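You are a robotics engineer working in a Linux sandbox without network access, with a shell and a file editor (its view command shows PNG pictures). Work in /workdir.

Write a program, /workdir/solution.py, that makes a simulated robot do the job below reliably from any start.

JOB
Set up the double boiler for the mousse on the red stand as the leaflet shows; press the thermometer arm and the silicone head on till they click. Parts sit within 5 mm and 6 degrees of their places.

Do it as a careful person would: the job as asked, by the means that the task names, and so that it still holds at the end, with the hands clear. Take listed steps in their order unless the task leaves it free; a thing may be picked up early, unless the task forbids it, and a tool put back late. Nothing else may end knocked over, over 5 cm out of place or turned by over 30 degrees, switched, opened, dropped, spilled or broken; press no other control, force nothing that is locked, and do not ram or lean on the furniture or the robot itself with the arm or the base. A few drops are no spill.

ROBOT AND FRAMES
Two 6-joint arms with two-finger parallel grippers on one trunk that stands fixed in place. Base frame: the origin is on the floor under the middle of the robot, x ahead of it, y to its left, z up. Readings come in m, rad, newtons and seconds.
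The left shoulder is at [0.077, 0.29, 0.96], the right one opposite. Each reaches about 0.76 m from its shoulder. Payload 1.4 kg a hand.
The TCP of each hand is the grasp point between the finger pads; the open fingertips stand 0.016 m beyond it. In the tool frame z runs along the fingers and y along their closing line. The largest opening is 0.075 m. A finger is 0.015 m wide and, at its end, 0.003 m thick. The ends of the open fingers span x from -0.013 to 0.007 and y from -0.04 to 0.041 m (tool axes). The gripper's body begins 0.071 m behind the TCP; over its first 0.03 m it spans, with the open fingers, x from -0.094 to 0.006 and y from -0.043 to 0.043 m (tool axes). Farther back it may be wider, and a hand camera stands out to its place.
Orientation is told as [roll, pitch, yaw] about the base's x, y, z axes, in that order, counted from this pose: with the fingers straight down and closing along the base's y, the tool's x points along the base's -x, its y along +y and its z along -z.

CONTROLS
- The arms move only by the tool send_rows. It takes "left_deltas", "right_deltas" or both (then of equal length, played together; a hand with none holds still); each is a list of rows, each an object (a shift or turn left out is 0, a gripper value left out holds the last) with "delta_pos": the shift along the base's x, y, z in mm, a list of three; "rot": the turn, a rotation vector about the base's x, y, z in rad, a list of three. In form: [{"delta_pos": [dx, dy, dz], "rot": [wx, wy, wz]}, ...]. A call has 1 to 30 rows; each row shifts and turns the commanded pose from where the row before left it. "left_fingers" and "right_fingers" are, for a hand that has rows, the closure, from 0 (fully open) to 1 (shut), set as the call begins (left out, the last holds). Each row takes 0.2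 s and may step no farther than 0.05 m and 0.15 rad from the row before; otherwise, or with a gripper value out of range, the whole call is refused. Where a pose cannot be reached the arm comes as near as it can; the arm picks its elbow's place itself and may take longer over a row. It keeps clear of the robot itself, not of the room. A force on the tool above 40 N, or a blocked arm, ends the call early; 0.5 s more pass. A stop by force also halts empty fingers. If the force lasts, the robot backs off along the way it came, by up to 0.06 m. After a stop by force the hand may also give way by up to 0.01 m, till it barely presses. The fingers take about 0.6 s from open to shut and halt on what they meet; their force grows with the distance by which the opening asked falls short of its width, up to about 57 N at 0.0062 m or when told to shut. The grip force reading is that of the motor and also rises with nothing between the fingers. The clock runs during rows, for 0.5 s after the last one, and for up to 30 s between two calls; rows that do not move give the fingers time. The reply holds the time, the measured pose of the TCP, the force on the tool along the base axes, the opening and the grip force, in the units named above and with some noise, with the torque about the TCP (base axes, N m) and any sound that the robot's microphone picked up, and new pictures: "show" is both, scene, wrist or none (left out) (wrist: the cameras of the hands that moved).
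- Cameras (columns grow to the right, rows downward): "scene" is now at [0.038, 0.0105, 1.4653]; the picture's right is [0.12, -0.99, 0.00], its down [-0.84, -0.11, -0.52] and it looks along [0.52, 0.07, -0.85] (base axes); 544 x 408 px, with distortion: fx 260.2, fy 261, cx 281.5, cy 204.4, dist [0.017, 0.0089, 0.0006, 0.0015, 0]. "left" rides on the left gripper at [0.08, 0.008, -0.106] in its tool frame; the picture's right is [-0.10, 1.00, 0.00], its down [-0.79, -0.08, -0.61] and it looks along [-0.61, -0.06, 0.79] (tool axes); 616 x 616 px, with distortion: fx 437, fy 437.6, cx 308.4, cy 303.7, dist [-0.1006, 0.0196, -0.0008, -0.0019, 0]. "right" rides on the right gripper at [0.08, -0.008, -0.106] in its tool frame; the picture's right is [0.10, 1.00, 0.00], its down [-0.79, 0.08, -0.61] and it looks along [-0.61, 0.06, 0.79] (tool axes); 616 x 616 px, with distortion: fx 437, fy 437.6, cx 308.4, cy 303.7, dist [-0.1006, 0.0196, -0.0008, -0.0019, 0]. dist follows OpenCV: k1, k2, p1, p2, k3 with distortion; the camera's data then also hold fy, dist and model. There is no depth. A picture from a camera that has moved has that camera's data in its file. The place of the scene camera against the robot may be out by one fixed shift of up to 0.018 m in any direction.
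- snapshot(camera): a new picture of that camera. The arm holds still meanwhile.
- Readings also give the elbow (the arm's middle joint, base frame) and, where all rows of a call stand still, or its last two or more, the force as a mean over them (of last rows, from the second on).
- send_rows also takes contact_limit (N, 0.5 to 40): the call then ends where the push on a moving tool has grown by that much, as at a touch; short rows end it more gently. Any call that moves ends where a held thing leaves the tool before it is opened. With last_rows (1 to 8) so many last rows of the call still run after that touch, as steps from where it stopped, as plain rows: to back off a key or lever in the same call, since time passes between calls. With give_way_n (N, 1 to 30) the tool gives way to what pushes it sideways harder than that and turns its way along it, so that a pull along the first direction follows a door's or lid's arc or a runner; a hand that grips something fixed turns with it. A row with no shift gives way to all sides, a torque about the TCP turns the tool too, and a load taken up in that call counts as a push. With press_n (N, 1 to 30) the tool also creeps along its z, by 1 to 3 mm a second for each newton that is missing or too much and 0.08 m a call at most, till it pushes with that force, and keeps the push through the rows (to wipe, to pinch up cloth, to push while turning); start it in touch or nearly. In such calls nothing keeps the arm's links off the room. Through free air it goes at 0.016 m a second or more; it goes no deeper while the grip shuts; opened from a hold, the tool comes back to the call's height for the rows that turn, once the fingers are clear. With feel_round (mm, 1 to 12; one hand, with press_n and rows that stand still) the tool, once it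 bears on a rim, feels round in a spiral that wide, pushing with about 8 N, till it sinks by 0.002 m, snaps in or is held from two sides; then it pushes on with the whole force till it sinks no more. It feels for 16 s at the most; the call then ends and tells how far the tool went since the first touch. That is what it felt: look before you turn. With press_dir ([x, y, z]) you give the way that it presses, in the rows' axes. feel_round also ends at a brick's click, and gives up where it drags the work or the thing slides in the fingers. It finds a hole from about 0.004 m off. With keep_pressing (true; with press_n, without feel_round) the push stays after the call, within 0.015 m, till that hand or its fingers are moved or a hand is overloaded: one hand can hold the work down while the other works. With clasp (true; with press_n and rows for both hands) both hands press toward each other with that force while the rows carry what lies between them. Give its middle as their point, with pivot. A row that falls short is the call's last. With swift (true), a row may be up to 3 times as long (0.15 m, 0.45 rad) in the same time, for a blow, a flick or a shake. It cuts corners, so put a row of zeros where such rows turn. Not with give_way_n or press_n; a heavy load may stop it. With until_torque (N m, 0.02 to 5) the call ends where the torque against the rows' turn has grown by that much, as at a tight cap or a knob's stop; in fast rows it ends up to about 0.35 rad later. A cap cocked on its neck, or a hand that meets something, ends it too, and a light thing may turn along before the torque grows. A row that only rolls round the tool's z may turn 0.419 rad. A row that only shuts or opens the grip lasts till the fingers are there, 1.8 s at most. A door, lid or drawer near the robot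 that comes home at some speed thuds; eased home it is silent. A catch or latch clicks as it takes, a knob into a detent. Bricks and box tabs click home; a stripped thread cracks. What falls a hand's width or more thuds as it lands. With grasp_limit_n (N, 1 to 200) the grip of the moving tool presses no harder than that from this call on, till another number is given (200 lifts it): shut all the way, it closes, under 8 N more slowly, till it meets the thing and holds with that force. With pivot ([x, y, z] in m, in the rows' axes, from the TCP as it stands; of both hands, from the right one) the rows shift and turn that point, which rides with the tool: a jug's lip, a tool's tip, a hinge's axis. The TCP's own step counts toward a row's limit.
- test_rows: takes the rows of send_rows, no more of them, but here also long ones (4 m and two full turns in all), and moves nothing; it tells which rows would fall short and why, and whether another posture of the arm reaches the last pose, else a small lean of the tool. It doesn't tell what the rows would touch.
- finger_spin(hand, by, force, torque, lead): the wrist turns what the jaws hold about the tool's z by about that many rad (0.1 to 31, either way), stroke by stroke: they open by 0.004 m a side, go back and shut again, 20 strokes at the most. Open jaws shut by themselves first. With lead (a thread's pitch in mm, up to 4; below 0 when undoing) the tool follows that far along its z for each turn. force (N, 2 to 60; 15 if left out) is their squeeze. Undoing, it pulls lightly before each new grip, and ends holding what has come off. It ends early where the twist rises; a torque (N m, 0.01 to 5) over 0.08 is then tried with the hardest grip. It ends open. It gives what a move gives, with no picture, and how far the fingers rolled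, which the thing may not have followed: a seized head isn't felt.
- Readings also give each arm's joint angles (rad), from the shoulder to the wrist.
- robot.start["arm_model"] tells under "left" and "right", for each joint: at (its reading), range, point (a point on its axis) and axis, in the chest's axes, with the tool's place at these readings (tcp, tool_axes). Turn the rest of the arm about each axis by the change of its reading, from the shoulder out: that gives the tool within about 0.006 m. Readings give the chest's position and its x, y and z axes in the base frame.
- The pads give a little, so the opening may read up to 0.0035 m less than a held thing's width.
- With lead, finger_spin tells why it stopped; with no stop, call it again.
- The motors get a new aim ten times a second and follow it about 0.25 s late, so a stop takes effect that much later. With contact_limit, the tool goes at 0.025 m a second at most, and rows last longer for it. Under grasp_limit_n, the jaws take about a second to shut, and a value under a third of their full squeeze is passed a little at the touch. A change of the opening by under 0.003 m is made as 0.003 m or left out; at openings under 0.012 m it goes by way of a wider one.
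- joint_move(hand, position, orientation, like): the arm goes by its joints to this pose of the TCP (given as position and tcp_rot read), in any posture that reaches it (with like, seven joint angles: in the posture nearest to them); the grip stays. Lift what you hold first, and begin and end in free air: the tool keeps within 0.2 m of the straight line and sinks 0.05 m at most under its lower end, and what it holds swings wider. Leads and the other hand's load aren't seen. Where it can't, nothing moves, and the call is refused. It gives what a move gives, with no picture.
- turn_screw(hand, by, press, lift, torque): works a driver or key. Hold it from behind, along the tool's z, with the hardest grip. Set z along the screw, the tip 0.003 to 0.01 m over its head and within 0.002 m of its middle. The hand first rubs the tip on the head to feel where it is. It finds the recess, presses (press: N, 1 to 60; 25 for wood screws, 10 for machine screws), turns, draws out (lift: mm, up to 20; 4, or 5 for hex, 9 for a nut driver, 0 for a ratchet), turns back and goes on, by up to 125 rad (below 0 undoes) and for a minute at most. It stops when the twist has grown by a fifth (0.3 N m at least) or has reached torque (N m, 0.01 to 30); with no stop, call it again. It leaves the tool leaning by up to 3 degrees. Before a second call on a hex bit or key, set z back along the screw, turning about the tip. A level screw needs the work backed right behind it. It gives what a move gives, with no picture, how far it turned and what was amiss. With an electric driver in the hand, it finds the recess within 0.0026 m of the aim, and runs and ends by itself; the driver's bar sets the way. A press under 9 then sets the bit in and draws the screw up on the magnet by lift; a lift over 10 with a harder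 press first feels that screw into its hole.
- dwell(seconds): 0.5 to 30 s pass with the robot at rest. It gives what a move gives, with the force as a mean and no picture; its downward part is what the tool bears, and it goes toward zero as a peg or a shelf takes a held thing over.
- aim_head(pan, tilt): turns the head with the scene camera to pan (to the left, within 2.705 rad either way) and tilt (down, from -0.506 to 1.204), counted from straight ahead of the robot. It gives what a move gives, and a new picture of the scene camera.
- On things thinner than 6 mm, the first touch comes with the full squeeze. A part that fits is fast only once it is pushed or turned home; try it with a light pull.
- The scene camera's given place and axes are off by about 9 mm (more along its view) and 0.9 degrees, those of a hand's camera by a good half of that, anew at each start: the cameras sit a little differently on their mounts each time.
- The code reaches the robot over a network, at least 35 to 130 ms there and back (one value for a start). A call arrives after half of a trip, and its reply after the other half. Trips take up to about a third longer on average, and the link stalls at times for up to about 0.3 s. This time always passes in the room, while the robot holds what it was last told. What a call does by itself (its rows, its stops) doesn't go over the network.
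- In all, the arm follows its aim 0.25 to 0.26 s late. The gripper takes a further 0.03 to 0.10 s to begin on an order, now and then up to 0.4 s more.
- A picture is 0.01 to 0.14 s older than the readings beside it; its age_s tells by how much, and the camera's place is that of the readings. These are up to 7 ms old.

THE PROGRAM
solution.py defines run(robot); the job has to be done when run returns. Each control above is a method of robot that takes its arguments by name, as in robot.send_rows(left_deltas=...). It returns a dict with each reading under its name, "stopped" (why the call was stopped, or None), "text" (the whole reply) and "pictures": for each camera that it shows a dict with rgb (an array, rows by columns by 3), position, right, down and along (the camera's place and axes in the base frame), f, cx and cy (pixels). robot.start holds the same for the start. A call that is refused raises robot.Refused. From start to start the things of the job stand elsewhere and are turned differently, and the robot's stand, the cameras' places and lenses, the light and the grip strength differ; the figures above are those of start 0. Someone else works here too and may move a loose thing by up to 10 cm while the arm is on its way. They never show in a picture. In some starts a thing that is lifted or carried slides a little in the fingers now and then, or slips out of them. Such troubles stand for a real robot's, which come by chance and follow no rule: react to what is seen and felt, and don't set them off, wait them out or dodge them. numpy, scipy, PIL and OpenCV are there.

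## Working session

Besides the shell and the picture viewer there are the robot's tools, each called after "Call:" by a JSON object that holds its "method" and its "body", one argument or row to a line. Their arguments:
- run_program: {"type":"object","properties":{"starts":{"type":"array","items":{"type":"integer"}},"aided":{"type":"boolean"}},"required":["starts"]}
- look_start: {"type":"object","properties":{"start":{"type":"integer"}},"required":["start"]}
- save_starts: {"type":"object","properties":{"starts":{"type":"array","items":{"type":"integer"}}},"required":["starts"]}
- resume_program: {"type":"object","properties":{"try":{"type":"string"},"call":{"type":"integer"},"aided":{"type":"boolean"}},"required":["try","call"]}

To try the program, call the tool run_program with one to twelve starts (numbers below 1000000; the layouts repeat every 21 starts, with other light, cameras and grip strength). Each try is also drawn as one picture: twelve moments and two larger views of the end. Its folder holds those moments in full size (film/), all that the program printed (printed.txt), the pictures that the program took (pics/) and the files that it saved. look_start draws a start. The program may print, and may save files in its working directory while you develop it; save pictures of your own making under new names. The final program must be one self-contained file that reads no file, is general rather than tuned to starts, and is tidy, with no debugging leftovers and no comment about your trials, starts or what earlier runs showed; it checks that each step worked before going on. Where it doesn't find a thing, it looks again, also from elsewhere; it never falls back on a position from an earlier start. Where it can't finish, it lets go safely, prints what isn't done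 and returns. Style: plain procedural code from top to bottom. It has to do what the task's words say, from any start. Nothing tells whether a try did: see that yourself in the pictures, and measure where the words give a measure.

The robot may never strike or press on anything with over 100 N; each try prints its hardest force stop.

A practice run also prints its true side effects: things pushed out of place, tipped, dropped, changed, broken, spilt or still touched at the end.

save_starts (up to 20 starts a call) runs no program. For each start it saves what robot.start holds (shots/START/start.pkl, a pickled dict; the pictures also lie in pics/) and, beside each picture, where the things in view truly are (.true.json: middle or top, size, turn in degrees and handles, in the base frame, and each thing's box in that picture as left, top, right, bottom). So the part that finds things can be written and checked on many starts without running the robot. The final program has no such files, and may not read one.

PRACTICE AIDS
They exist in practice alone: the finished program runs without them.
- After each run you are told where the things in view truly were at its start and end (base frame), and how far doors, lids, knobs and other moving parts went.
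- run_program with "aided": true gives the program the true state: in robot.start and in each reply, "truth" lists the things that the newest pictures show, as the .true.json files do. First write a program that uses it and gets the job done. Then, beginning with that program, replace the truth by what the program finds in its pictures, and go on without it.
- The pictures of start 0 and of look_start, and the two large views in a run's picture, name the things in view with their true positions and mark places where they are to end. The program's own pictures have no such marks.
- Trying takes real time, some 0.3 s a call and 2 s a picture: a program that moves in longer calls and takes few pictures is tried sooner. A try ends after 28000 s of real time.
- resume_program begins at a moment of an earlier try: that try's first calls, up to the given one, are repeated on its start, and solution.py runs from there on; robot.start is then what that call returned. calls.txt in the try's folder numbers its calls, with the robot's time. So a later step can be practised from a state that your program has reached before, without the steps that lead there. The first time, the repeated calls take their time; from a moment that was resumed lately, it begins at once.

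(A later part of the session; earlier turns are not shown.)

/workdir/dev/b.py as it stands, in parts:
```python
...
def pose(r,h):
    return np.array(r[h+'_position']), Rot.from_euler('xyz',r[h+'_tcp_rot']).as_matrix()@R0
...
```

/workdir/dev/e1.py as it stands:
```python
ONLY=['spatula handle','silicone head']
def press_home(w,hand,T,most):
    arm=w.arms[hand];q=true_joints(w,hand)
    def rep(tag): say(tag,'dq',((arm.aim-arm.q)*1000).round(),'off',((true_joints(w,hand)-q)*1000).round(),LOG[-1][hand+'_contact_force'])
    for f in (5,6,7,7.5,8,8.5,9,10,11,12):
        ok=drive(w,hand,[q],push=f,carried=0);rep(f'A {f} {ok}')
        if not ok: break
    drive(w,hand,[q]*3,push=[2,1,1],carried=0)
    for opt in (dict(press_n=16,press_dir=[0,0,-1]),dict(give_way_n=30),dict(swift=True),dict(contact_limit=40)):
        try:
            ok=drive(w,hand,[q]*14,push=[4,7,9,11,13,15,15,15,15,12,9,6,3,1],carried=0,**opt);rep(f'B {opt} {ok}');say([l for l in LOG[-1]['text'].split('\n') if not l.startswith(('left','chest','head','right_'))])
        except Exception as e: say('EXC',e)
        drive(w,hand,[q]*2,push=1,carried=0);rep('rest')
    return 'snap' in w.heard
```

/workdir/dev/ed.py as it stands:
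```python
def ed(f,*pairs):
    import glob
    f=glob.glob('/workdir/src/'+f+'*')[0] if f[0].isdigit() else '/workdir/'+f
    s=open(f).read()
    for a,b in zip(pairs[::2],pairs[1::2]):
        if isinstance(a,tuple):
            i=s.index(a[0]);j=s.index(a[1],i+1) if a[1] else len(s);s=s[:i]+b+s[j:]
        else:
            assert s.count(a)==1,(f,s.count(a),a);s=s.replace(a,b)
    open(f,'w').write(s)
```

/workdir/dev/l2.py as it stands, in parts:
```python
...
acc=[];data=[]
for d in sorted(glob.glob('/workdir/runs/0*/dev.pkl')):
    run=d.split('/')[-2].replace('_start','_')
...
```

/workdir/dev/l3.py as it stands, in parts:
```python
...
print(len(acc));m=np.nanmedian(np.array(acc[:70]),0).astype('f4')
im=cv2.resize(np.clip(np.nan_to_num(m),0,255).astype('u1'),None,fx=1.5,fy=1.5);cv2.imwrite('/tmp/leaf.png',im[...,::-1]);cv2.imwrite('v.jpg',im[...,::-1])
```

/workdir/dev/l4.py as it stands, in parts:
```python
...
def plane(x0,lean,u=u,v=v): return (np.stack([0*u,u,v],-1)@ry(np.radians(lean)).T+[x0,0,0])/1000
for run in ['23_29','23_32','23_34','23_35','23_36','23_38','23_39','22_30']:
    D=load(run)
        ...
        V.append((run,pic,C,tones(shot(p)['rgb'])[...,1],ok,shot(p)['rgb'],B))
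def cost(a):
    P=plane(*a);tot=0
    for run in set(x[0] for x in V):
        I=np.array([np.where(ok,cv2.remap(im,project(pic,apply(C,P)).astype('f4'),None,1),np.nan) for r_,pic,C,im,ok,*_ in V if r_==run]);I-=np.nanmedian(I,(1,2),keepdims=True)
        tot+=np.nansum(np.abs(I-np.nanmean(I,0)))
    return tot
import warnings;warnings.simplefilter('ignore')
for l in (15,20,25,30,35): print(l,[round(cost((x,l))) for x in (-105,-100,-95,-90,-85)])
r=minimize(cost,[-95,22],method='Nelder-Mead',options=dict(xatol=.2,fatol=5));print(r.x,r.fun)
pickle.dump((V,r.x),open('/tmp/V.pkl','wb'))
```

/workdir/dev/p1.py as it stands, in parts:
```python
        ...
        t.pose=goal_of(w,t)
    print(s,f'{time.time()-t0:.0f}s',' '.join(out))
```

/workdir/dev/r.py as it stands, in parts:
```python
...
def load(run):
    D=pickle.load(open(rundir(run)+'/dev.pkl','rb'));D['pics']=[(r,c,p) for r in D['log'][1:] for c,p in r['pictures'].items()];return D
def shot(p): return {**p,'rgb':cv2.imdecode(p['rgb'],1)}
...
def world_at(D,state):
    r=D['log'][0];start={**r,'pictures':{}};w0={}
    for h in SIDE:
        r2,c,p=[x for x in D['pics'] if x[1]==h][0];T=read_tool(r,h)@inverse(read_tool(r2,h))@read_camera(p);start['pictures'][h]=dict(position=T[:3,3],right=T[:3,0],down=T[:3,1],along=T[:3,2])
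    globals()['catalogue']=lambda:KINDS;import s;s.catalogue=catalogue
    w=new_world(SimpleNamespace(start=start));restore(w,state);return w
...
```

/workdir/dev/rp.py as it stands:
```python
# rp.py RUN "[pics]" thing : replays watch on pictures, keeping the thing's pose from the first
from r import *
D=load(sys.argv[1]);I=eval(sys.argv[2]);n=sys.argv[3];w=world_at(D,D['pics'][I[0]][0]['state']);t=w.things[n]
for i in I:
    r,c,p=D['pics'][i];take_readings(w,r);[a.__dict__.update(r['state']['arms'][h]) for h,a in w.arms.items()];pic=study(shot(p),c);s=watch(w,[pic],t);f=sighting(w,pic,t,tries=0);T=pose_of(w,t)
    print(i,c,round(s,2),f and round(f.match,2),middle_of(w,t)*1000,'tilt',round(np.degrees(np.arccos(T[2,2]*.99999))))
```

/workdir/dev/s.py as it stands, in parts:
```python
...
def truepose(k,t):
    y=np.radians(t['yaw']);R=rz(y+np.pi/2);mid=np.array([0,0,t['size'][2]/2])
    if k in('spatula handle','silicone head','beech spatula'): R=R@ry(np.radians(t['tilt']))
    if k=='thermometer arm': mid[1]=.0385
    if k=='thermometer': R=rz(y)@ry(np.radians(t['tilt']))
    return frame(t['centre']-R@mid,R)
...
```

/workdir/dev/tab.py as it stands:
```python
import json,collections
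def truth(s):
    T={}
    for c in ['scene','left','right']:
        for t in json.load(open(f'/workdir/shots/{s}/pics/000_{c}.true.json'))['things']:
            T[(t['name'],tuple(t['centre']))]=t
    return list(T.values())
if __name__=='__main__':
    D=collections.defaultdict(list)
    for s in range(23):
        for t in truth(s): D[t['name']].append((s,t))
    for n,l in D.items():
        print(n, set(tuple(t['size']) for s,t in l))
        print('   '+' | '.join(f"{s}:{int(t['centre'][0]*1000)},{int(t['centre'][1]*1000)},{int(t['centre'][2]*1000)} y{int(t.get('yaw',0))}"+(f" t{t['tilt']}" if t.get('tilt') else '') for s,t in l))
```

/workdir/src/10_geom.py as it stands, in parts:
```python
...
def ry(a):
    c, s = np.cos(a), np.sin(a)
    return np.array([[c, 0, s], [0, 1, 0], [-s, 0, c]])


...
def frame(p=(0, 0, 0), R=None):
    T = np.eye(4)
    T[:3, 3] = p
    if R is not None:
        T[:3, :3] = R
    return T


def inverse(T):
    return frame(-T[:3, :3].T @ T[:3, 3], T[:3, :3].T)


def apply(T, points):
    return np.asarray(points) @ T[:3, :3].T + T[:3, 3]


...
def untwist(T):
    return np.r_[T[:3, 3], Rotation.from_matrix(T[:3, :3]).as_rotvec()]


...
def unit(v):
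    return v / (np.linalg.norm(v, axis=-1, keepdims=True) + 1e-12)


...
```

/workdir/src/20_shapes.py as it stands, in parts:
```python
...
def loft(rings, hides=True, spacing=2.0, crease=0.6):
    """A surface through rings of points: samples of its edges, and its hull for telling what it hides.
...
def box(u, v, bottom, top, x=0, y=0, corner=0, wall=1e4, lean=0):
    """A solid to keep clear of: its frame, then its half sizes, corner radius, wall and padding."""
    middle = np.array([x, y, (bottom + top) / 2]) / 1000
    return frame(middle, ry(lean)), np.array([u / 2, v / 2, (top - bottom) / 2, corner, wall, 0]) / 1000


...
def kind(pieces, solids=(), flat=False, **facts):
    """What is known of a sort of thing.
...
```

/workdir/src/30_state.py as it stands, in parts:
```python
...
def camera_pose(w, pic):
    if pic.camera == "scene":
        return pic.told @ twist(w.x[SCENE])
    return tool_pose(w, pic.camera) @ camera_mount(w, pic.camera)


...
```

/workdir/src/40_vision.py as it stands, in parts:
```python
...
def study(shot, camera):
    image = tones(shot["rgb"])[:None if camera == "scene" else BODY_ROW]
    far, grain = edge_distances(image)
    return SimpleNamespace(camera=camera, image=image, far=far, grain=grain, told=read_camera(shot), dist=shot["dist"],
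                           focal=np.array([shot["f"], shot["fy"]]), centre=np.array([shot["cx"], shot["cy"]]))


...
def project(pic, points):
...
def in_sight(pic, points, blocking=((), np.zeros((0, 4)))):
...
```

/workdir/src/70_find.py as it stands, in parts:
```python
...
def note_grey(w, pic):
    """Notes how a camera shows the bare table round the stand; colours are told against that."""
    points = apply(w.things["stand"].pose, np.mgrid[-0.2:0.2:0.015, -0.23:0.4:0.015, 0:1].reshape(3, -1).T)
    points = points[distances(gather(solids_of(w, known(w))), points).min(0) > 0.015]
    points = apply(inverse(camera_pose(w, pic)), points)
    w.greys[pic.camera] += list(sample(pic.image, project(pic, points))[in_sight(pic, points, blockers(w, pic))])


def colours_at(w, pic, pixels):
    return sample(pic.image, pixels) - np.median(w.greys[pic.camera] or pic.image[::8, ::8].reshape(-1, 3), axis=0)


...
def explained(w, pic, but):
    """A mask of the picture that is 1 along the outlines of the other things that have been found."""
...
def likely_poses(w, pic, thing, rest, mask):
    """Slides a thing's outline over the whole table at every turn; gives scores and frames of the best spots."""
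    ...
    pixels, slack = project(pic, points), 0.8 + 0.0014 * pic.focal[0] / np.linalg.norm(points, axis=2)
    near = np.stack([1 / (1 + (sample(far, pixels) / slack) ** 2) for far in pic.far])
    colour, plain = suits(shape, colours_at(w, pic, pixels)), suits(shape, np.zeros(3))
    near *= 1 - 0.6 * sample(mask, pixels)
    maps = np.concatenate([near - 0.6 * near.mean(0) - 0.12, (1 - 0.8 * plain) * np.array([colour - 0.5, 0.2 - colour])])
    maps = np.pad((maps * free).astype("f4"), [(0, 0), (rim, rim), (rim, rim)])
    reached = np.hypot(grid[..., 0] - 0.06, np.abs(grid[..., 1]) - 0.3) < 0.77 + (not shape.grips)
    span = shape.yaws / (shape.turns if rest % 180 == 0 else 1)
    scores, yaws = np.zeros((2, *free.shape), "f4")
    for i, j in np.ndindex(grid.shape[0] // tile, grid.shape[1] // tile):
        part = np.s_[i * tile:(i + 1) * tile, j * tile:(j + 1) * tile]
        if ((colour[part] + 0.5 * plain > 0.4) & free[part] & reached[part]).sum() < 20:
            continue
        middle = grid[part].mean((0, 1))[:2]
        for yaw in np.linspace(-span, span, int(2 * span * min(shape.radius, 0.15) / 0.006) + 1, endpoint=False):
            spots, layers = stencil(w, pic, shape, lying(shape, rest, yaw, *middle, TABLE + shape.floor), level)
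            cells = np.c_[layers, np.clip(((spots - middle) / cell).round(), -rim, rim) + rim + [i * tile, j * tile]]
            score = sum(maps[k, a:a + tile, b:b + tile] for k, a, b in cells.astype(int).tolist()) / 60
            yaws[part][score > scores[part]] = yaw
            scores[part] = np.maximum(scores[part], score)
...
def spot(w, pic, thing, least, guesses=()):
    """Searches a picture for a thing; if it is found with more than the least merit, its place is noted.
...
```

View /workdir/dev/v.jpg

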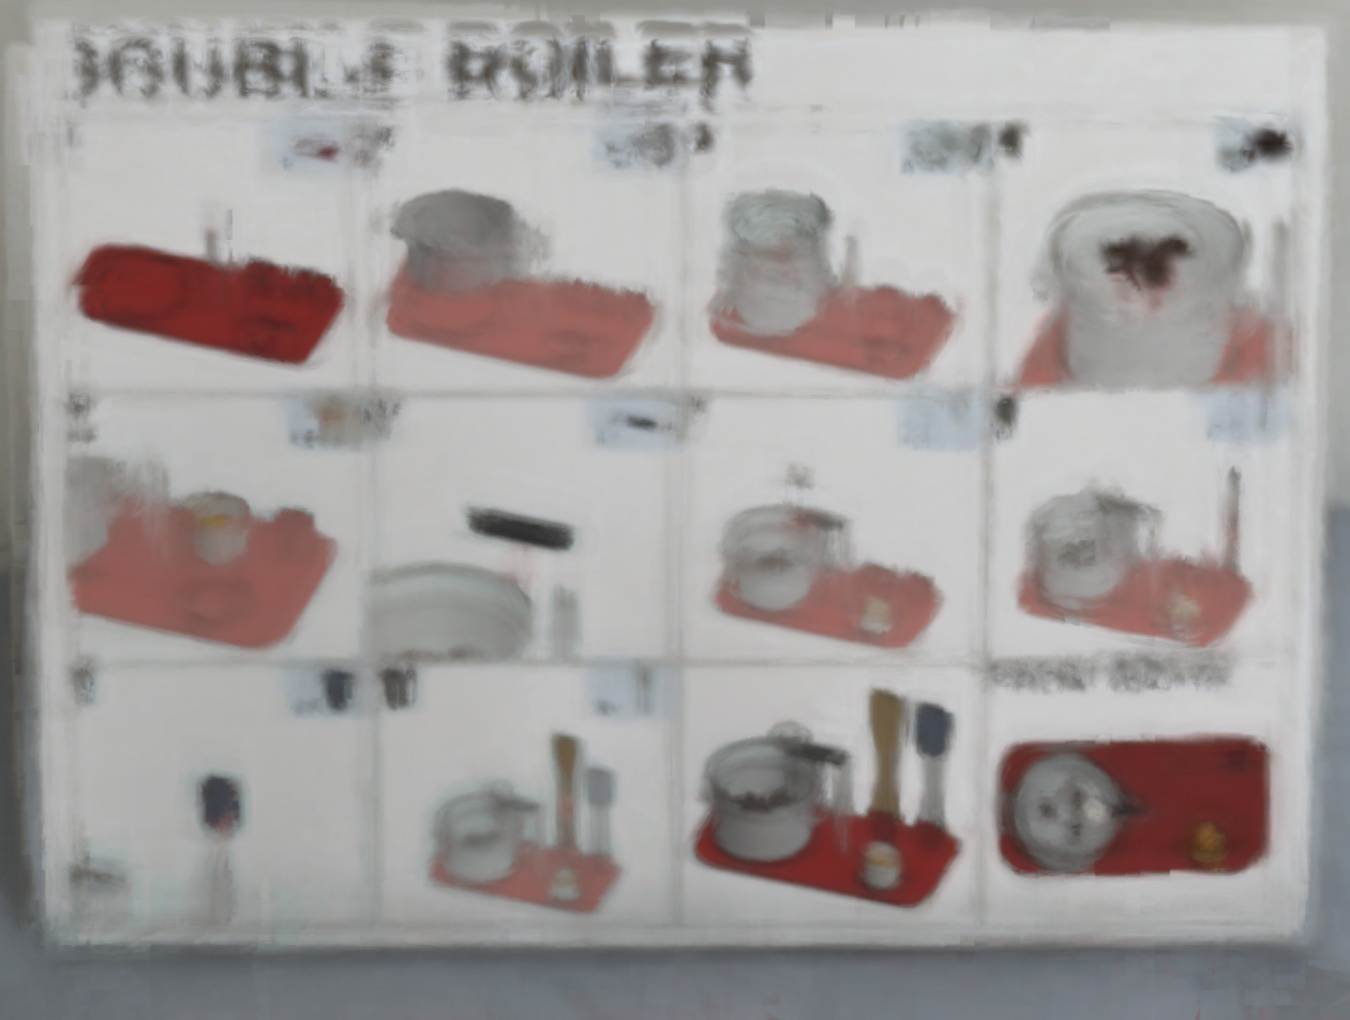

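```bash
cd /workdir/dev; cat > l6.py <<'E'
from r import *
import warnings;warnings.simplefilter('ignore')
print([ (s,[t['size'][1:] for t in truth(s) if 'leaflet' in t['name']]) for s in range(21)])
src=open('l4.py').read();VV,_=pickle.load(open('/tmp/V.pkl','rb'))
exec(src[src.index('v,u=np'):src.index('for run in [')]);exec(src[src.index('def cost'):src.index('import warn')])
for run in sorted(set(x[0] for x in VV)):
    V=[x for x in VV if x[0]==run]
    R={(x,l):cost((x,l)) for l in range(14,39,1) for x in range(-104,-40,4)}
    D=load(run);L=[t for e in D['log'] for t in e.get('truth') or [] if 'leaflet' in t['name']][0]
    print(run,len(V),L['size'],[(k,round(R[k])) for k in sorted(R,key=R.get)[:3]])
E
python3 l6.py
```

```text
[(0, []), (1, []), (2, []), (3, []), (4, []), (5, []), (6, []), (7, [[0.193, 0.265]]), (8, [[0.193, 0.265]]), (9, []), (10, []), (11, []), (12, []), (13, []), (14, []), (15, [[0.193, 0.265]]), (16, [[0.193, 0.265]]), (17, []), (18, [[0.193, 0.265]]), (19, []), (20, [])]
22_30 23 [0.42, 0.193, 0.265] [((-60, 24), 4148), ((-60, 23), 4155), ((-64, 25), 4156)]
23_29 18 [0.42, 0.193, 0.265] [((-88, 29), 2754), ((-84, 28), 2763), ((-92, 30), 2764)]
23_32 26 [0.42, 0.193, 0.265] [((-56, 22), 4992), ((-52, 21), 4995), ((-60, 23), 4998)]
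23_34 20 [0.42, 0.193, 0.265] [((-96, 30), 3622), ((-100, 31), 3654), ((-96, 29), 3670)]
23_35 19 [0.42, 0.193, 0.265] [((-104, 35), 5365), ((-104, 34), 5405), ((-100, 33), 5411)]
23_36 19 [0.42, 0.193, 0.265] [((-100, 32), 3118), ((-104, 33), 3133), ((-104, 34), 3148)]
23_38 24 [0.42, 0.193, 0.265] [((-104, 34), 5314), ((-100, 33), 5318), ((-104, 35), 5330)]
23_39 13 [0.42, 0.193, 0.265] [((-44, 17), 2182), ((-48, 18), 2182), ((-52, 19), 2187)]
```

```bash
cd /workdir/dev; cat > l7.py <<'E'
from r import *
import itertools
src=open('l4.py').read();VV,_=pickle.load(open('/tmp/V.pkl','rb'))
exec(src[src.index('v,u=np'):src.index('for run in [')])
v,u=np.mgrid[320:0:-1,210:-210:-1];P=plane(-97,31,u,v);sift=cv2.SIFT_create(contrastThreshold=.02)
for run in sorted(set(x[0] for x in VV)):
    F=[]
    for _,pic,C,_,_,rgb,B in [x for x in VV if x[0]==run]:
        Q=apply(C,P);ok=in_sight(pic,Q[2::5,2::5].reshape(-1,3),B).reshape(64,84).repeat(5,0).repeat(5,1)
        im=cv2.remap(rgb,project(pic,Q).astype('f4'),None,cv2.INTER_CUBIC)[...,1].astype('f4');im=np.clip(im*200/np.percentile(im[ok],85),0,255).astype('u1')
        k,d=sift.detectAndCompute(im,cv2.erode(ok.astype('u1'),np.ones((15,15))))
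        if len(k)>5:
            p=np.array([a.pt for a in k]);eye=inverse(C)[:3,3];F.append((eye,unit(plane(-97,31,210-p[:,0],320-p[:,1])-eye),d))
    X_=[]
    for a,b in itertools.combinations(F,2):
        for m,n in cv2.BFMatcher().knnMatch(a[2],b[2],2):
            r1,r2=a[1][m.queryIdx],b[1][m.trainIdx]
            if m.distance<.7*n.distance and r1@r2<.9:
                t=np.linalg.lstsq(np.c_[r1,-r2],b[0]-a[0],rcond=None)[0];p1,p2=a[0]+t[0]*r1,b[0]+t[1]*r2
                if np.linalg.norm(p1-p2)<.003: X_.append((p1+p2)*500)
    X_=np.array(X_);print(run,len(X_),[ (round(np.median(X_[k,0]-(X_[k,2]-z)*.6)) if k.sum()>3 else None) for z in range(20,261,40) for k in [abs(X_[:,2]-z)<20]], 'slope y',np.polyfit(X_[:,1],np.clip(X_[:,0]-X_[:,2]*.6,-130,-60),1)[0].round(3))
print([round(-97+z*.7) for z in range(20,261,40)])
E
python3 l7.py
```

```text
22_30 3131 [-86, -63, -39, -16, 7, 30, 65] slope y 0.019
23_29 2419 [-84, -62, -38, -15, 9, 34, 58] slope y 0.007
23_32 5481 [-86, -63, -40, -17, 5, -97, None] slope y 0.007
23_34 4270 [-86, -63, -39, -16, 7, 32, 54] slope y -0.002
23_35 3468 [-88, -65, -42, -19, 5, 45, 68] slope y 0.008
23_36 1913 [-87, -65, -40, -16, 8, 37, None] slope y -0.002
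23_38 2805 [-88, -66, -42, -19, 4, 27, 50] slope y 0.001
23_39 1033 [-88, -65, -41, -16, 11, 33, 61] slope y 0.001
[-83, -55, -27, 1, 29, 57, 85]
```

```bash
cd /workdir/dev; cat > l5.py <<'E'
from r import *
import warnings;warnings.simplefilter('ignore')
src=open('l4.py').read();V,_=pickle.load(open('/tmp/V.pkl','rb'))
exec(src[src.index('v,u=np'):src.index('for run in [')])
v,u=np.mgrid[320:-20:-.5,225:-225:-.5];P=plane(-97.5,30,u,v);acc=[]
for run,pic,C,_,_,rgb,B in [x for x in V if x[0] in('23_34','23_36')]:
    Q=apply(C,P);ok=in_sight(pic,Q[5::10,5::10].reshape(-1,3),B).reshape(68,90).repeat(10,0).repeat(10,1)
    im=cv2.remap(rgb,project(pic,Q).astype('f4'),None,cv2.INTER_CUBIC).astype('f4');im*=200/np.percentile(im[ok],85,0);im[~ok]=np.nan;acc.append(im.astype('f2'))
m=np.nanmedian(np.array(acc),0).astype('f4')
im=cv2.resize(np.clip(np.nan_to_num(m),0,255).astype('u1'),None,fx=1.5,fy=1.5);cv2.imwrite('/tmp/leaf.png',im[...,::-1]);cv2.imwrite('v.jpg',im[...,::-1])
E
python3 l5.py
```

```text
(no output)
```

View /workdir/dev/v.jpg

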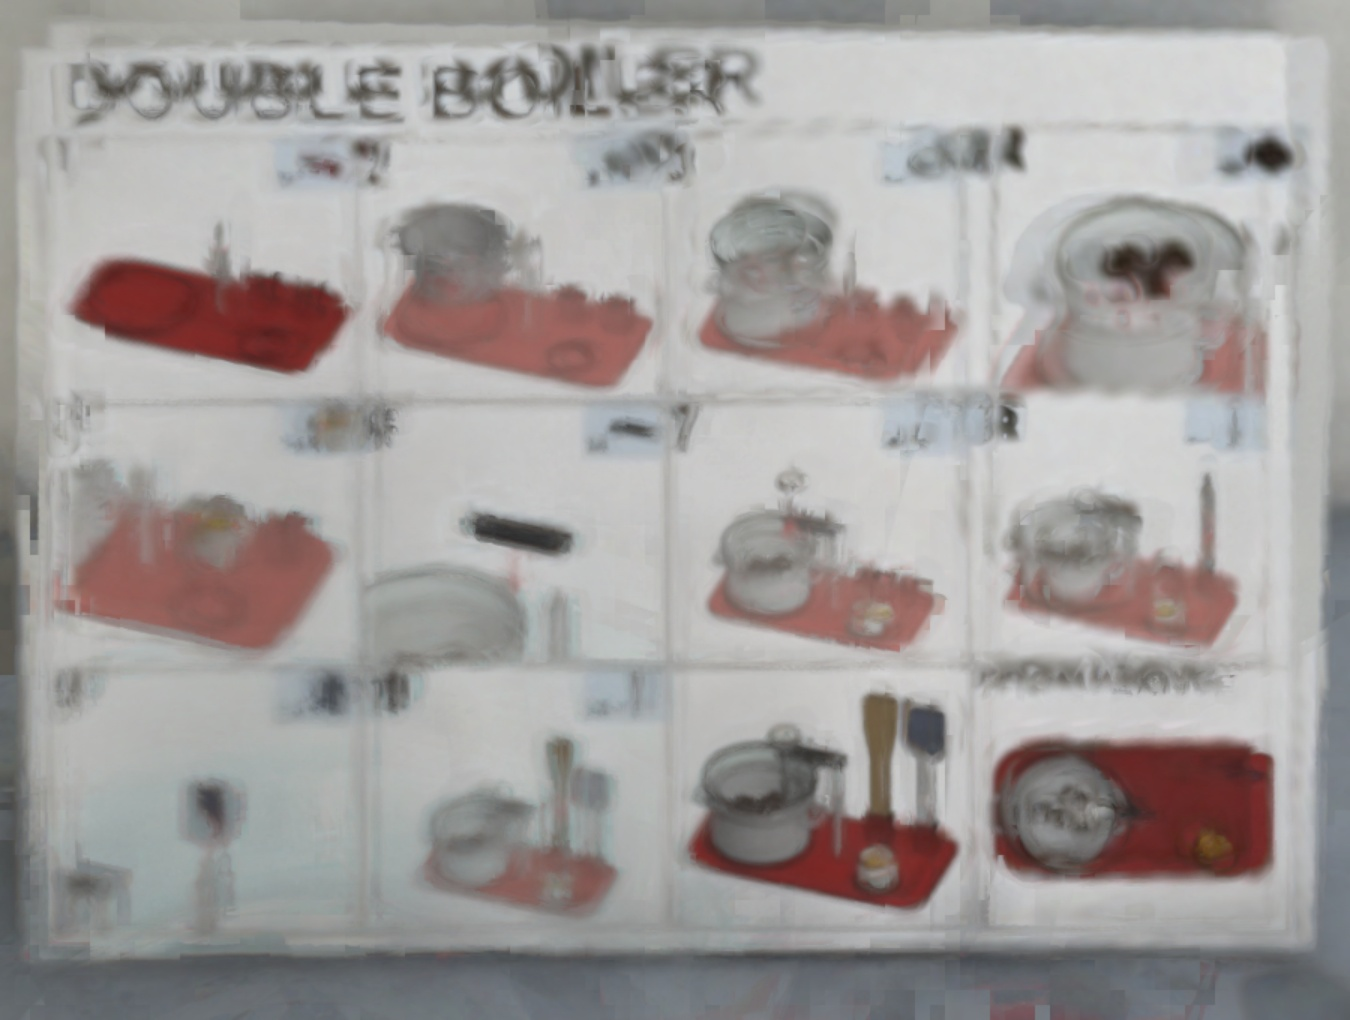

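```bash
cd /workdir/dev; cat > l8.py <<'E'
from r import *
import warnings;warnings.simplefilter('ignore')
src=open('l4.py').read();V,_=pickle.load(open('/tmp/V.pkl','rb'))
exec(src[src.index('v,u=np'):src.index('for run in [')])
v,u=np.mgrid[320:-20:-.5,225:-225:-.5];P=plane(-97.5,30,u,v);acc=[]
for run,pic,C,_,_,rgb,B in V[:90]:
    Q=apply(C,P);ok=in_sight(pic,Q[5::10,5::10].reshape(-1,3),B).reshape(68,90).repeat(10,0).repeat(10,1)
    im=cv2.remap(rgb,project(pic,Q).astype('f4'),None,cv2.INTER_CUBIC).astype('f4');im*=200/np.percentile(im[ok],85,0);im[~ok]=np.nan
    if ok.mean()>.35: acc.append(im)
for it in (31,9):
    m=np.nan_to_num(np.nanmedian(np.array(acc,'f2'),0).astype('f4'),nan=200);new=[]
    for im in acc:
        try:
            cc,W=cv2.findTransformECC(m[...,1],np.nan_to_num(im[...,1],nan=200),np.eye(2,3,dtype='f4'),cv2.MOTION_AFFINE,(3,40,1e-4),np.isfinite(im[...,1]).astype('u1'),it)
            if cc>.7:new.append(cv2.warpAffine(im,W,(900,680),flags=cv2.WARP_INVERSE_MAP+1,borderValue=[np.nan]*3))
        except cv2.error: pass
    acc=new;print(len(acc))
m=np.nanmedian(np.array(acc),0).astype('f4')
im=cv2.resize(np.clip(np.nan_to_num(m),0,255).astype('u1'),None,fx=1.5,fy=1.5);cv2.imwrite('/tmp/leaf.png',im[...,::-1]);cv2.imwrite('v.jpg',im[...,::-1])
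E
python3 l8.py
```

```text
bash:  6663 Killed                     python3 l8.py
```

View /workdir/dev/v.jpg

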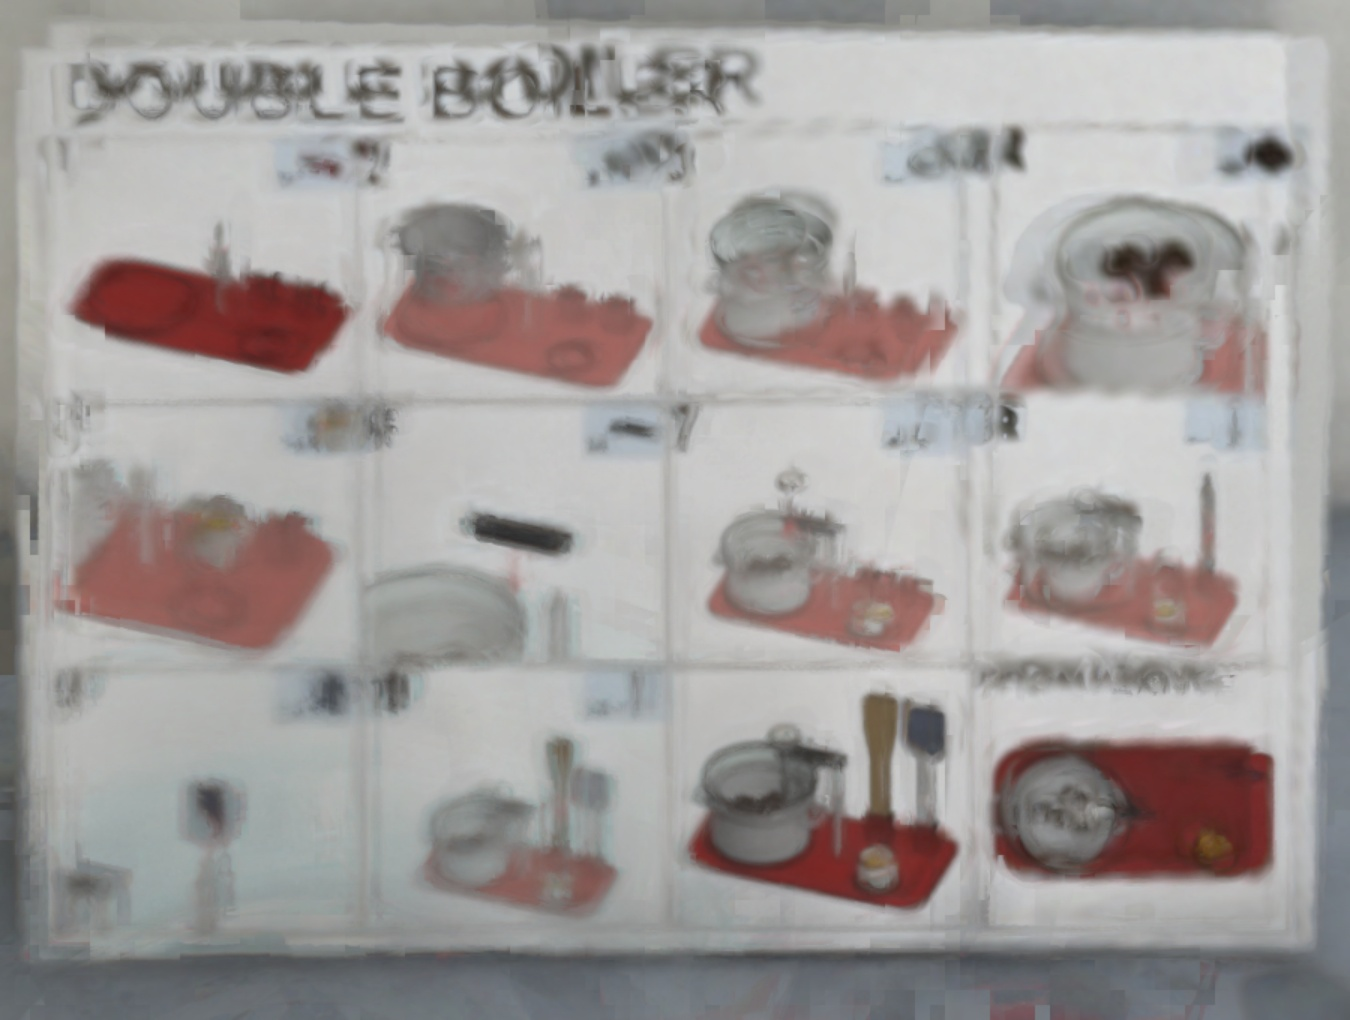

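```bash
cd /workdir/dev; sed -i 's/320:-20:-.5,225:-225:-.5/320:-20:-1,225:-225:-1/; s/Q\[5::10,5::10\]/Q[2::5,2::5]/; s/repeat(10,0).repeat(10,1)/repeat(5,0).repeat(5,1)/; s/(900,680)/(450,340)/; s/for it in (31,9)/for it in (21,7,3)/; s/fx=1.5,fy=1.5/fx=3,fy=3,interpolation=cv2.INTER_CUBIC/' l8.py; python3 l8.py
```

```text
69
68
68
```

View /workdir/dev/v.jpg

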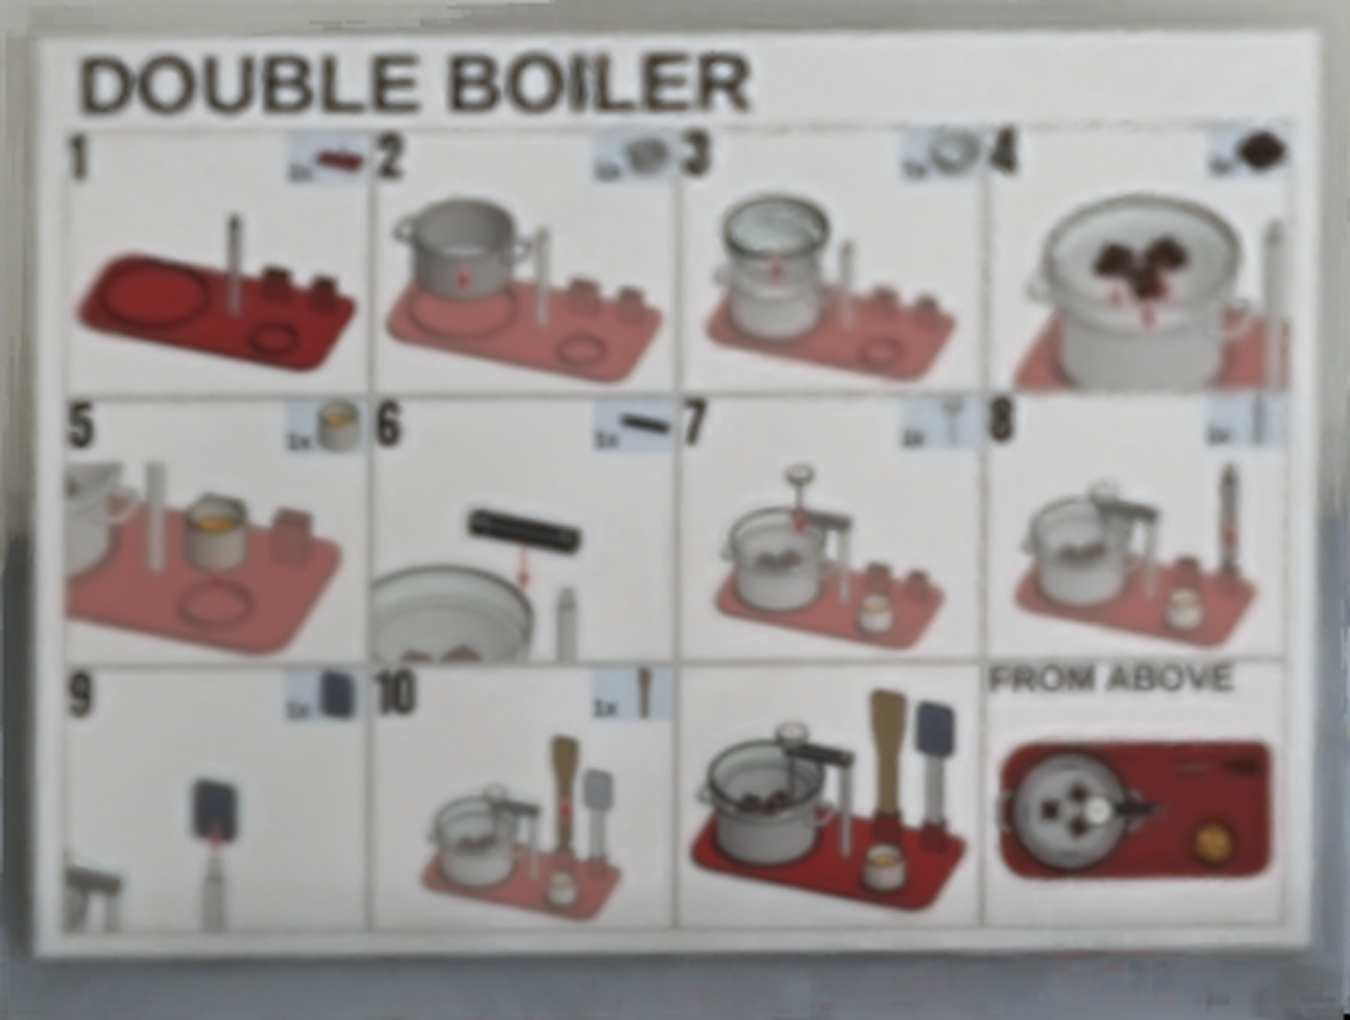

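```bash
cd /workdir/dev; python3 - <<'E'
import cv2,numpy as np
H=cv2.getPerspectiveTransform(np.float32([(37,37),(1320,30),(1310,947),(33,954)]),np.float32([(210,302),(-210,302),(-210,0),(210,0)]))
f=lambda p:cv2.perspectiveTransform(np.float32([p]),H)[0].round(1).tolist()
print(np.round(f([(316.4,374.3),(623,384),(918,383.6),(279,659),(912,650.4),(1221.5,649),(595,922),(928.7,912.8)]),1).tolist())
print(np.round(f([(90,329),(316.4,374.3),(354,312),(308,336),(228,332),(1030,741),(1273,741),(1271,877),(1025,879),(1165,775),(1165,845),(1230,800)]),1).tolist())
E
ls; head -30 t7.py
```

```text
[[117.9, 190.7], [17.3, 187.0], [-79.4, 186.6], [129.6, 97.0], [-78.2, 98.7], [-179.9, 98.6], [25.2, 9.6], [-84.5, 12.0]]
[[192.2, 206.0], [117.9, 190.7], [105.7, 211.2], [120.7, 203.4], [147.0, 204.8], [-117.3, 68.6], [-197.1, 68.2], [-196.9, 23.2], [-116.0, 23.0], [-161.7, 57.1], [-162.0, 34.0], [-183.2, 48.8]]
a.txt
a1.py
a2.py
b.py
base0.py
c1.py
c2.py
c3.py
c4.py
c5.py
c6.py
cal.pkl
d1.py
d2.py
e1.py
e2.py
ed.py
f1.py
f2.py
f3.py
f4.py
fb.py
g1.py
h1.py
k1.py
kin.py
l1.py
l2.py
l3.py
l4.py
l5.py
l6.py
l7.py
l8.py
log.py
m1.jpg
m1.py
m2.jpg
m2.py
m3.py
m4.py
m5.py
mk.sh
mont.py
o.py
o1.py
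p1.py
p2.py
p3.py
p4.py
probe.py
r.py
rp.py
s.py
st.py
t2.py
t3.py
t4.py
t5.py
t6.py
t7.py
tab.py
tr.sh
v.jpg
v0.py
v2.jpg
_NAME={'pot stand':'stand','small steel pot':'pot','small glass bowl':'bowl','yolk cup':'cup','chocolate chunk':'chunk','thermometer arm':'thermometer arm','dial thermometer':'thermometer','spatula handle':'spatula handle','silicone head':'silicone head','beech spatula':'beech spatula','utensil rest':'rest','chocolate platter':'platter','double boiler leaflet':'leaflet'}
def _truepose(k,t):
    y=np.radians(t['yaw']);R=rz(y+np.pi/2);mid=np.array([0,0,t['size'][2]/2])
    if k in('spatula handle','silicone head','beech spatula'): R=R@ry(np.radians(t['tilt']))
    if k=='thermometer arm': mid[1]=.0385
    if k=='thermometer': R=rz(y)@ry(np.radians(t.get('tilt',0)))
    return frame(t['centre']-R@mid,R)
def survey(w):
    robot=w.robot
    for hand in SIDE:
        observe_fingers(w, study(robot.start["pictures"][hand], hand))
    for hand in SIDE:
        park(w, hand)
    scene = pic = photograph(w, "scene")[0]
    for t in LOG[-1]['truth']:
        if t['name'] in ('pot stand','double boiler leaflet'):
            T=frame([*t['centre'][:2],TABLE],rz(np.radians(t['yaw']+90)))
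            set_pose(w,w.things[t['name'].split()[-1]],T,np.diag([.008,.008,.0005,.001,.001,.03])**2)
    stand=w.things['stand'];S0=stand.pose.copy();TR=LOG[-1]['truth']
    observe(w,pic,stand);w.things['leaflet'].pose=shifted(stand.pose,[.24,0,0])
    for hand in SIDE:
        been=[]
        for i in range(4):
            liking=(lambda rays,q: -1.5*np.minimum(np.linalg.norm(q[:,None]-np.array(been),axis=2).min(1),2)) if been else None
            pic=look(w,[hand],apply(stand.pose,[0,0,.03]),(.3,.42),(.2,1.0) if been else (.2,.6),liking=liking)
            been.append(w.arms[hand].q)
            if pic:
                if i==0: observe_fingers(w,pic)
                observe(w,pic,stand,tries=4)
        park(w,hand)
```

```bash
cd /workdir/dev; head -c 1800 rp.py; for f in t2 t3 t4 t5 t6 d1 d2 g1 h1; do echo "--$f"; head -3 $f.py | cut -c1-200; done
```

```text
# rp.py RUN "[pics]" thing : replays watch on pictures, keeping the thing's pose from the first
from r import *
D=load(sys.argv[1]);I=eval(sys.argv[2]);n=sys.argv[3];w=world_at(D,D['pics'][I[0]][0]['state']);t=w.things[n]
for i in I:
    r,c,p=D['pics'][i];take_readings(w,r);[a.__dict__.update(r['state']['arms'][h]) for h,a in w.arms.items()];pic=study(shot(p),c);s=watch(w,[pic],t);f=sighting(w,pic,t,tries=0);T=pose_of(w,t)
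    print(i,c,round(s,2),f and round(f.match,2),middle_of(w,t)*1000,'tilt',round(np.degrees(np.arccos(T[2,2]*.99999))))
--t2
import sys,pickle,numpy as np
sys.path.insert(0,'dev')
from tab import truth
--t3
from b import *
L=pickle.load(open('../runs/005_start1/log.pkl','rb'))
for r in L[::3]:
--t4
from b import *
import sys,glob
np.set_printoptions(precision=1)
--t5
QC={}
RNG=np.random.default_rng(1)
def qm(r,h): return ik(h,*pose(r,h))
--t6
def run(robot):
    w = new_world(robot)
    for hand in SIDE:
--d1
from r import *
from scipy.optimize import least_squares
def views(run,name,idx):
--d2
from d1 import *
for run in ('13_1','13_2'):
    D=load(run);last={}
--g1
# true vs shifted match statistics for logged sightings
from r import *
import s as S
--h1
# apparent swelling of the handle's outline by section, in the fits of past runs
from r import *
name=sys.argv[1];K=KINDS[name]
```

```bash
cd /workdir/dev; cp -r ../src /tmp/src_c6; python3 - <<'E'
from ed import ed
ed('20',
('    lean = np.radians(35)\n','    platter = kind('),'',
'"leaflet": leaflet,','"leaflet": leaflet_kind(),',
'def skew_grips():','''def leaflet_kind():
    """The leaning leaflet. Its outline is faint against a wall, so the red stands that are printed on it count too."""
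    face = frame([-97, 0, 2], ry(np.radians(30)))
    corners = np.array([(0, 117.9, 190.7), (0, 17.3, 187), (0, -79.4, 186.6), (0, 129.6, 97), (0, -78.2, 98.7),
                        (0, -179.9, 98.6), (0, 25.2, 9.6), (0, -84.5, 12)])
    strokes = [(corner, way) for corner in corners for way in [(0, 58, 12), (0, -11, 18.5)]]
    strokes += [((0, -197, 68.3), (0, 85, 0)), ((0, -197, 23.2), (0, 85, 0)), ((0, -197, 23.2), (0, 0, 45))]
    printed = [np.r_[apply(face, start + along * unit(way)) / 1000, face[:3, :3] @ unit(way), np.tile(-face[:3, 0], 2), 1, 0.012]
               for start, way in np.array(strokes) for along in np.arange(6, np.linalg.norm(way) - 2, 3)]
    sheet = loft([apply(face, [(4, 210, z), (0, 210, z), (0, -210, z), (4, -210, z)]) for z in (0, 302)], spacing=6)
    shape = kind([sheet, (np.array(printed), [])], [box(14, 430, -22, 290, -20, lean=np.radians(30)), box(193, 420, 0, 3)],
                 colour=(-0.2, 0.5, -0.22), yaws=0.6)
    spots = np.vstack([corners + [0, 3, 13], corners + [0, 29, 14], [(0, -162, z) for z in (32, 41, 50, 59)]])
    shape.core = apply(face, spots) / 1000
    return shape


def skew_grips():''')
E
cat > l9.py <<'E'
from r import *
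import s as S
mer=[];_m=S.merit_of
def mo(*a): r=_m(*a);mer.append(round(float(r),2));return r
S.merit_of=mo
for d in sorted(glob.glob('/workdir/runs/0*/dev.pkl')):
    run=d.split('/')[-2].replace('_start','_')
    if int(run[:3])<18: continue
    D=load(run)
    try: L,St=[[t for e in D['log'] for t in e.get('truth') or [] if n in t['name']][0] for n in('leaflet','pot stand')];r,c,p=D['pics'][0];w=world_at(D,r['state'])
    except Exception: continue
    if c!='scene': continue
    pic=study(shot(p),c);st,lf=w.things['stand'],w.things['leaflet'];spot(w,pic,st,.5);note_grey(w,pic);mer.clear();t0=time.time()
    ok=spot(w,pic,lf,.5);T=st.pose@inverse(truepose('stand',St))@truepose('leaflet',L)
    print(run,mer,ok and (untwist(inverse(T)@lf.pose)*[1e3,1e3,1e3,57,57,57]).round()[[0,1,5]],ok and np.median(colours_at(w,pic,project(pic,apply(inverse(camera_pose(w,pic))@lf.pose,lf.kind.core))),0),f'{time.time()-t0:.0f}s')
E
python3 l9.py
```

```text
018_19 [0.97] [1. 1. 1.] [-0.03  0.36 -0.2 ] 0s
018_6 [0.97] [ 0. -1.  0.] [-0.06  0.39 -0.21] 0s
020_1 [0.98] [ 0. -2. -1.] [-0.04  0.38 -0.2 ] 1s
020_19 [0.97] [1. 1. 1.] [-0.03  0.37 -0.2 ] 0s
020_2 [0.98] [ 3. -2. -0.] [-0.05  0.38 -0.22] 0s
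020_6 [0.97] [ 0. -1.  0.] [-0.06  0.39 -0.21] 0s
021_21 [0.99] [1. 2. 0.] [-0.09  0.4  -0.21] 1s
021_24 [] False False 0s
021_25 [0.98] [1. 1. 0.] [-0.04  0.37 -0.19] 0s
021_26 [0.95] [ 1.  0. -0.] [ 0.02  0.36 -0.17] 0s
021_27 [0.9] [ 0. -2.  0.] [-0.01  0.39 -0.21] 0s
021_28 [0.96] [2. 3. 1.] [-0.06  0.38 -0.2 ] 0s
022_30 [0.93] [ 2.  0. -0.] [ 0.06  0.37 -0.2 ] 0s
022_31 [] False False 0s
022_33 [0.98] [ 1. -1. -0.] [-0.04  0.38 -0.2 ] 0s
022_41 [0.91] [ 2.  2. -0.] [ 0.11  0.36 -0.18] 0s
023_29 [1.0] [ 2. -0. -0.] [-0.07  0.38 -0.21] 0s
023_32 [] False False 0s
023_34 [0.98] [1. 3. 1.] [-0.03  0.39 -0.22] 1s
023_35 [0.79] [ 6.  5. -0.] [ 0.01  0.39 -0.21] 1s
023_36 [0.93] [ 1. -2. -1.] [ 0.05  0.38 -0.22] 1s
023_37 [0.96] [ 1. -1. -0.] [-0.01  0.38 -0.2 ] 0s
023_38 [0.78] [ 7. -3. -1.] [ 0.13  0.37 -0.21] 1s
023_39 [0.92] [1. 2. 0.] [ 0.09  0.36 -0.18] 0s
```

```bash
cd /workdir/dev; python3 - <<'E'
from ed import ed
ed('20','colour=(-0.2, 0.5, -0.22), yaws=0.6','colour=(-0.15, 0.45, -0.22), yaws=0.6')
from r import *
for run in ('21_24','22_31','23_32','23_38'):
    D=load(run);L,St=[[t for e in D['log'] for t in e.get('truth') or [] if n in t['name']][0] for n in('leaflet','pot stand')];r,c,p=D['pics'][0];w=world_at(D,r['state'])
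    pic=study(shot(p),c);st,lf=w.things['stand'],w.things['leaflet'];spot(w,pic,st,.5);note_grey(w,pic)
    print(run,L['centre'],[(round(float(s),2),T[:3,3]) for s,T in likely_poses(w,pic,lf,0,explained(w,pic,lf))])
E
```

```text
21_24 [0.774, 0.026, 0.873] []
22_31 [0.777, 0.007, 0.873] [(0.44, array([0.77, 0.01, 0.74]))]
23_32 [0.727, 0.0, 0.873] [(0.45, array([0.73, 0.03, 0.74]))]
23_38 [0.772, 0.031, 0.873] [(0.33, array([0.8 , 0.01, 0.74]))]
```

```bash
cd /workdir/dev; python3 - <<'E'
from ed import ed
ed('70','''    scores, yaws = np.zeros((2, *free.shape), "f4")
''','''    scores, yaws = np.zeros((2, *free.shape), "f4")
    margin = int(0.25 * shape.radius / cell)
    coloured = np.pad((colour + 0.5 * plain > 0.4) & free & reached, margin)
''','''((colour[part] + 0.5 * plain > 0.4) & free[part] & reached[part]).sum() < 20''','''coloured[i * tile:(i + 1) * tile + 2 * margin, j * tile:(j + 1) * tile + 2 * margin].sum() < 20''')
E
python3 l9.py | cut -c1-60
```

```text
018_19 [0.99] [1. 1. 1.] [-0.03  0.36 -0.2 ] 1s
018_6 [0.98] [ 0. -1.  0.] [-0.06  0.39 -0.21] 1s
020_1 [0.99] [ 0. -2. -1.] [-0.04  0.38 -0.2 ] 1s
020_19 [0.99] [1. 1. 1.] [-0.03  0.37 -0.2 ] 1s
020_2 [0.97] [ 3. -2. -0.] [-0.05  0.38 -0.22] 1s
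020_6 [0.98] [ 0. -1.  0.] [-0.06  0.39 -0.21] 1s
021_21 [1.0] [1. 2. 0.] [-0.09  0.4  -0.21] 1s
021_24 [0.95] [2. 2. 1.] [ 0.06  0.33 -0.16] 1s
021_25 [0.99] [1. 1. 0.] [-0.04  0.37 -0.19] 1s
021_26 [0.96] [ 1.  0. -0.] [ 0.02  0.36 -0.17] 1s
021_27 [0.93] [ 0. -2.  0.] [-0.01  0.39 -0.21] 1s
021_28 [0.98] [2. 3. 1.] [-0.06  0.38 -0.2 ] 1s
022_30 [0.94] [ 2.  0. -0.] [ 0.06  0.37 -0.2 ] 1s
022_31 [0.98] [2. 1. 0.] [-0.04  0.38 -0.21] 1s
022_33 [0.99] [ 1. -1. -0.] [-0.04  0.38 -0.2 ] 1s
022_41 [0.9] [ 2.  2. -0.] [ 0.11  0.36 -0.18] 1s
023_29 [1.0] [ 2. -0. -0.] [-0.07  0.38 -0.21] 1s
023_32 [0.99] [ 2. -1. -1.] [-0.07  0.37 -0.2 ] 1s
023_34 [0.99] [1. 3. 1.] [-0.03  0.39 -0.22] 1s
023_35 [0.96] [2. 1. 0.] [ 0.02  0.38 -0.21] 1s
023_36 [0.94] [ 1. -2. -1.] [ 0.05  0.38 -0.22] 1s
023_37 [0.97] [ 1. -1. -0.] [-0.01  0.38 -0.2 ] 1s
023_38 [0.81] [ 6. -3. -1.] [ 0.13  0.37 -0.2 ] 1s
023_39 [0.95] [1. 2. 0.] [ 0.09  0.36 -0.18] 1s
```

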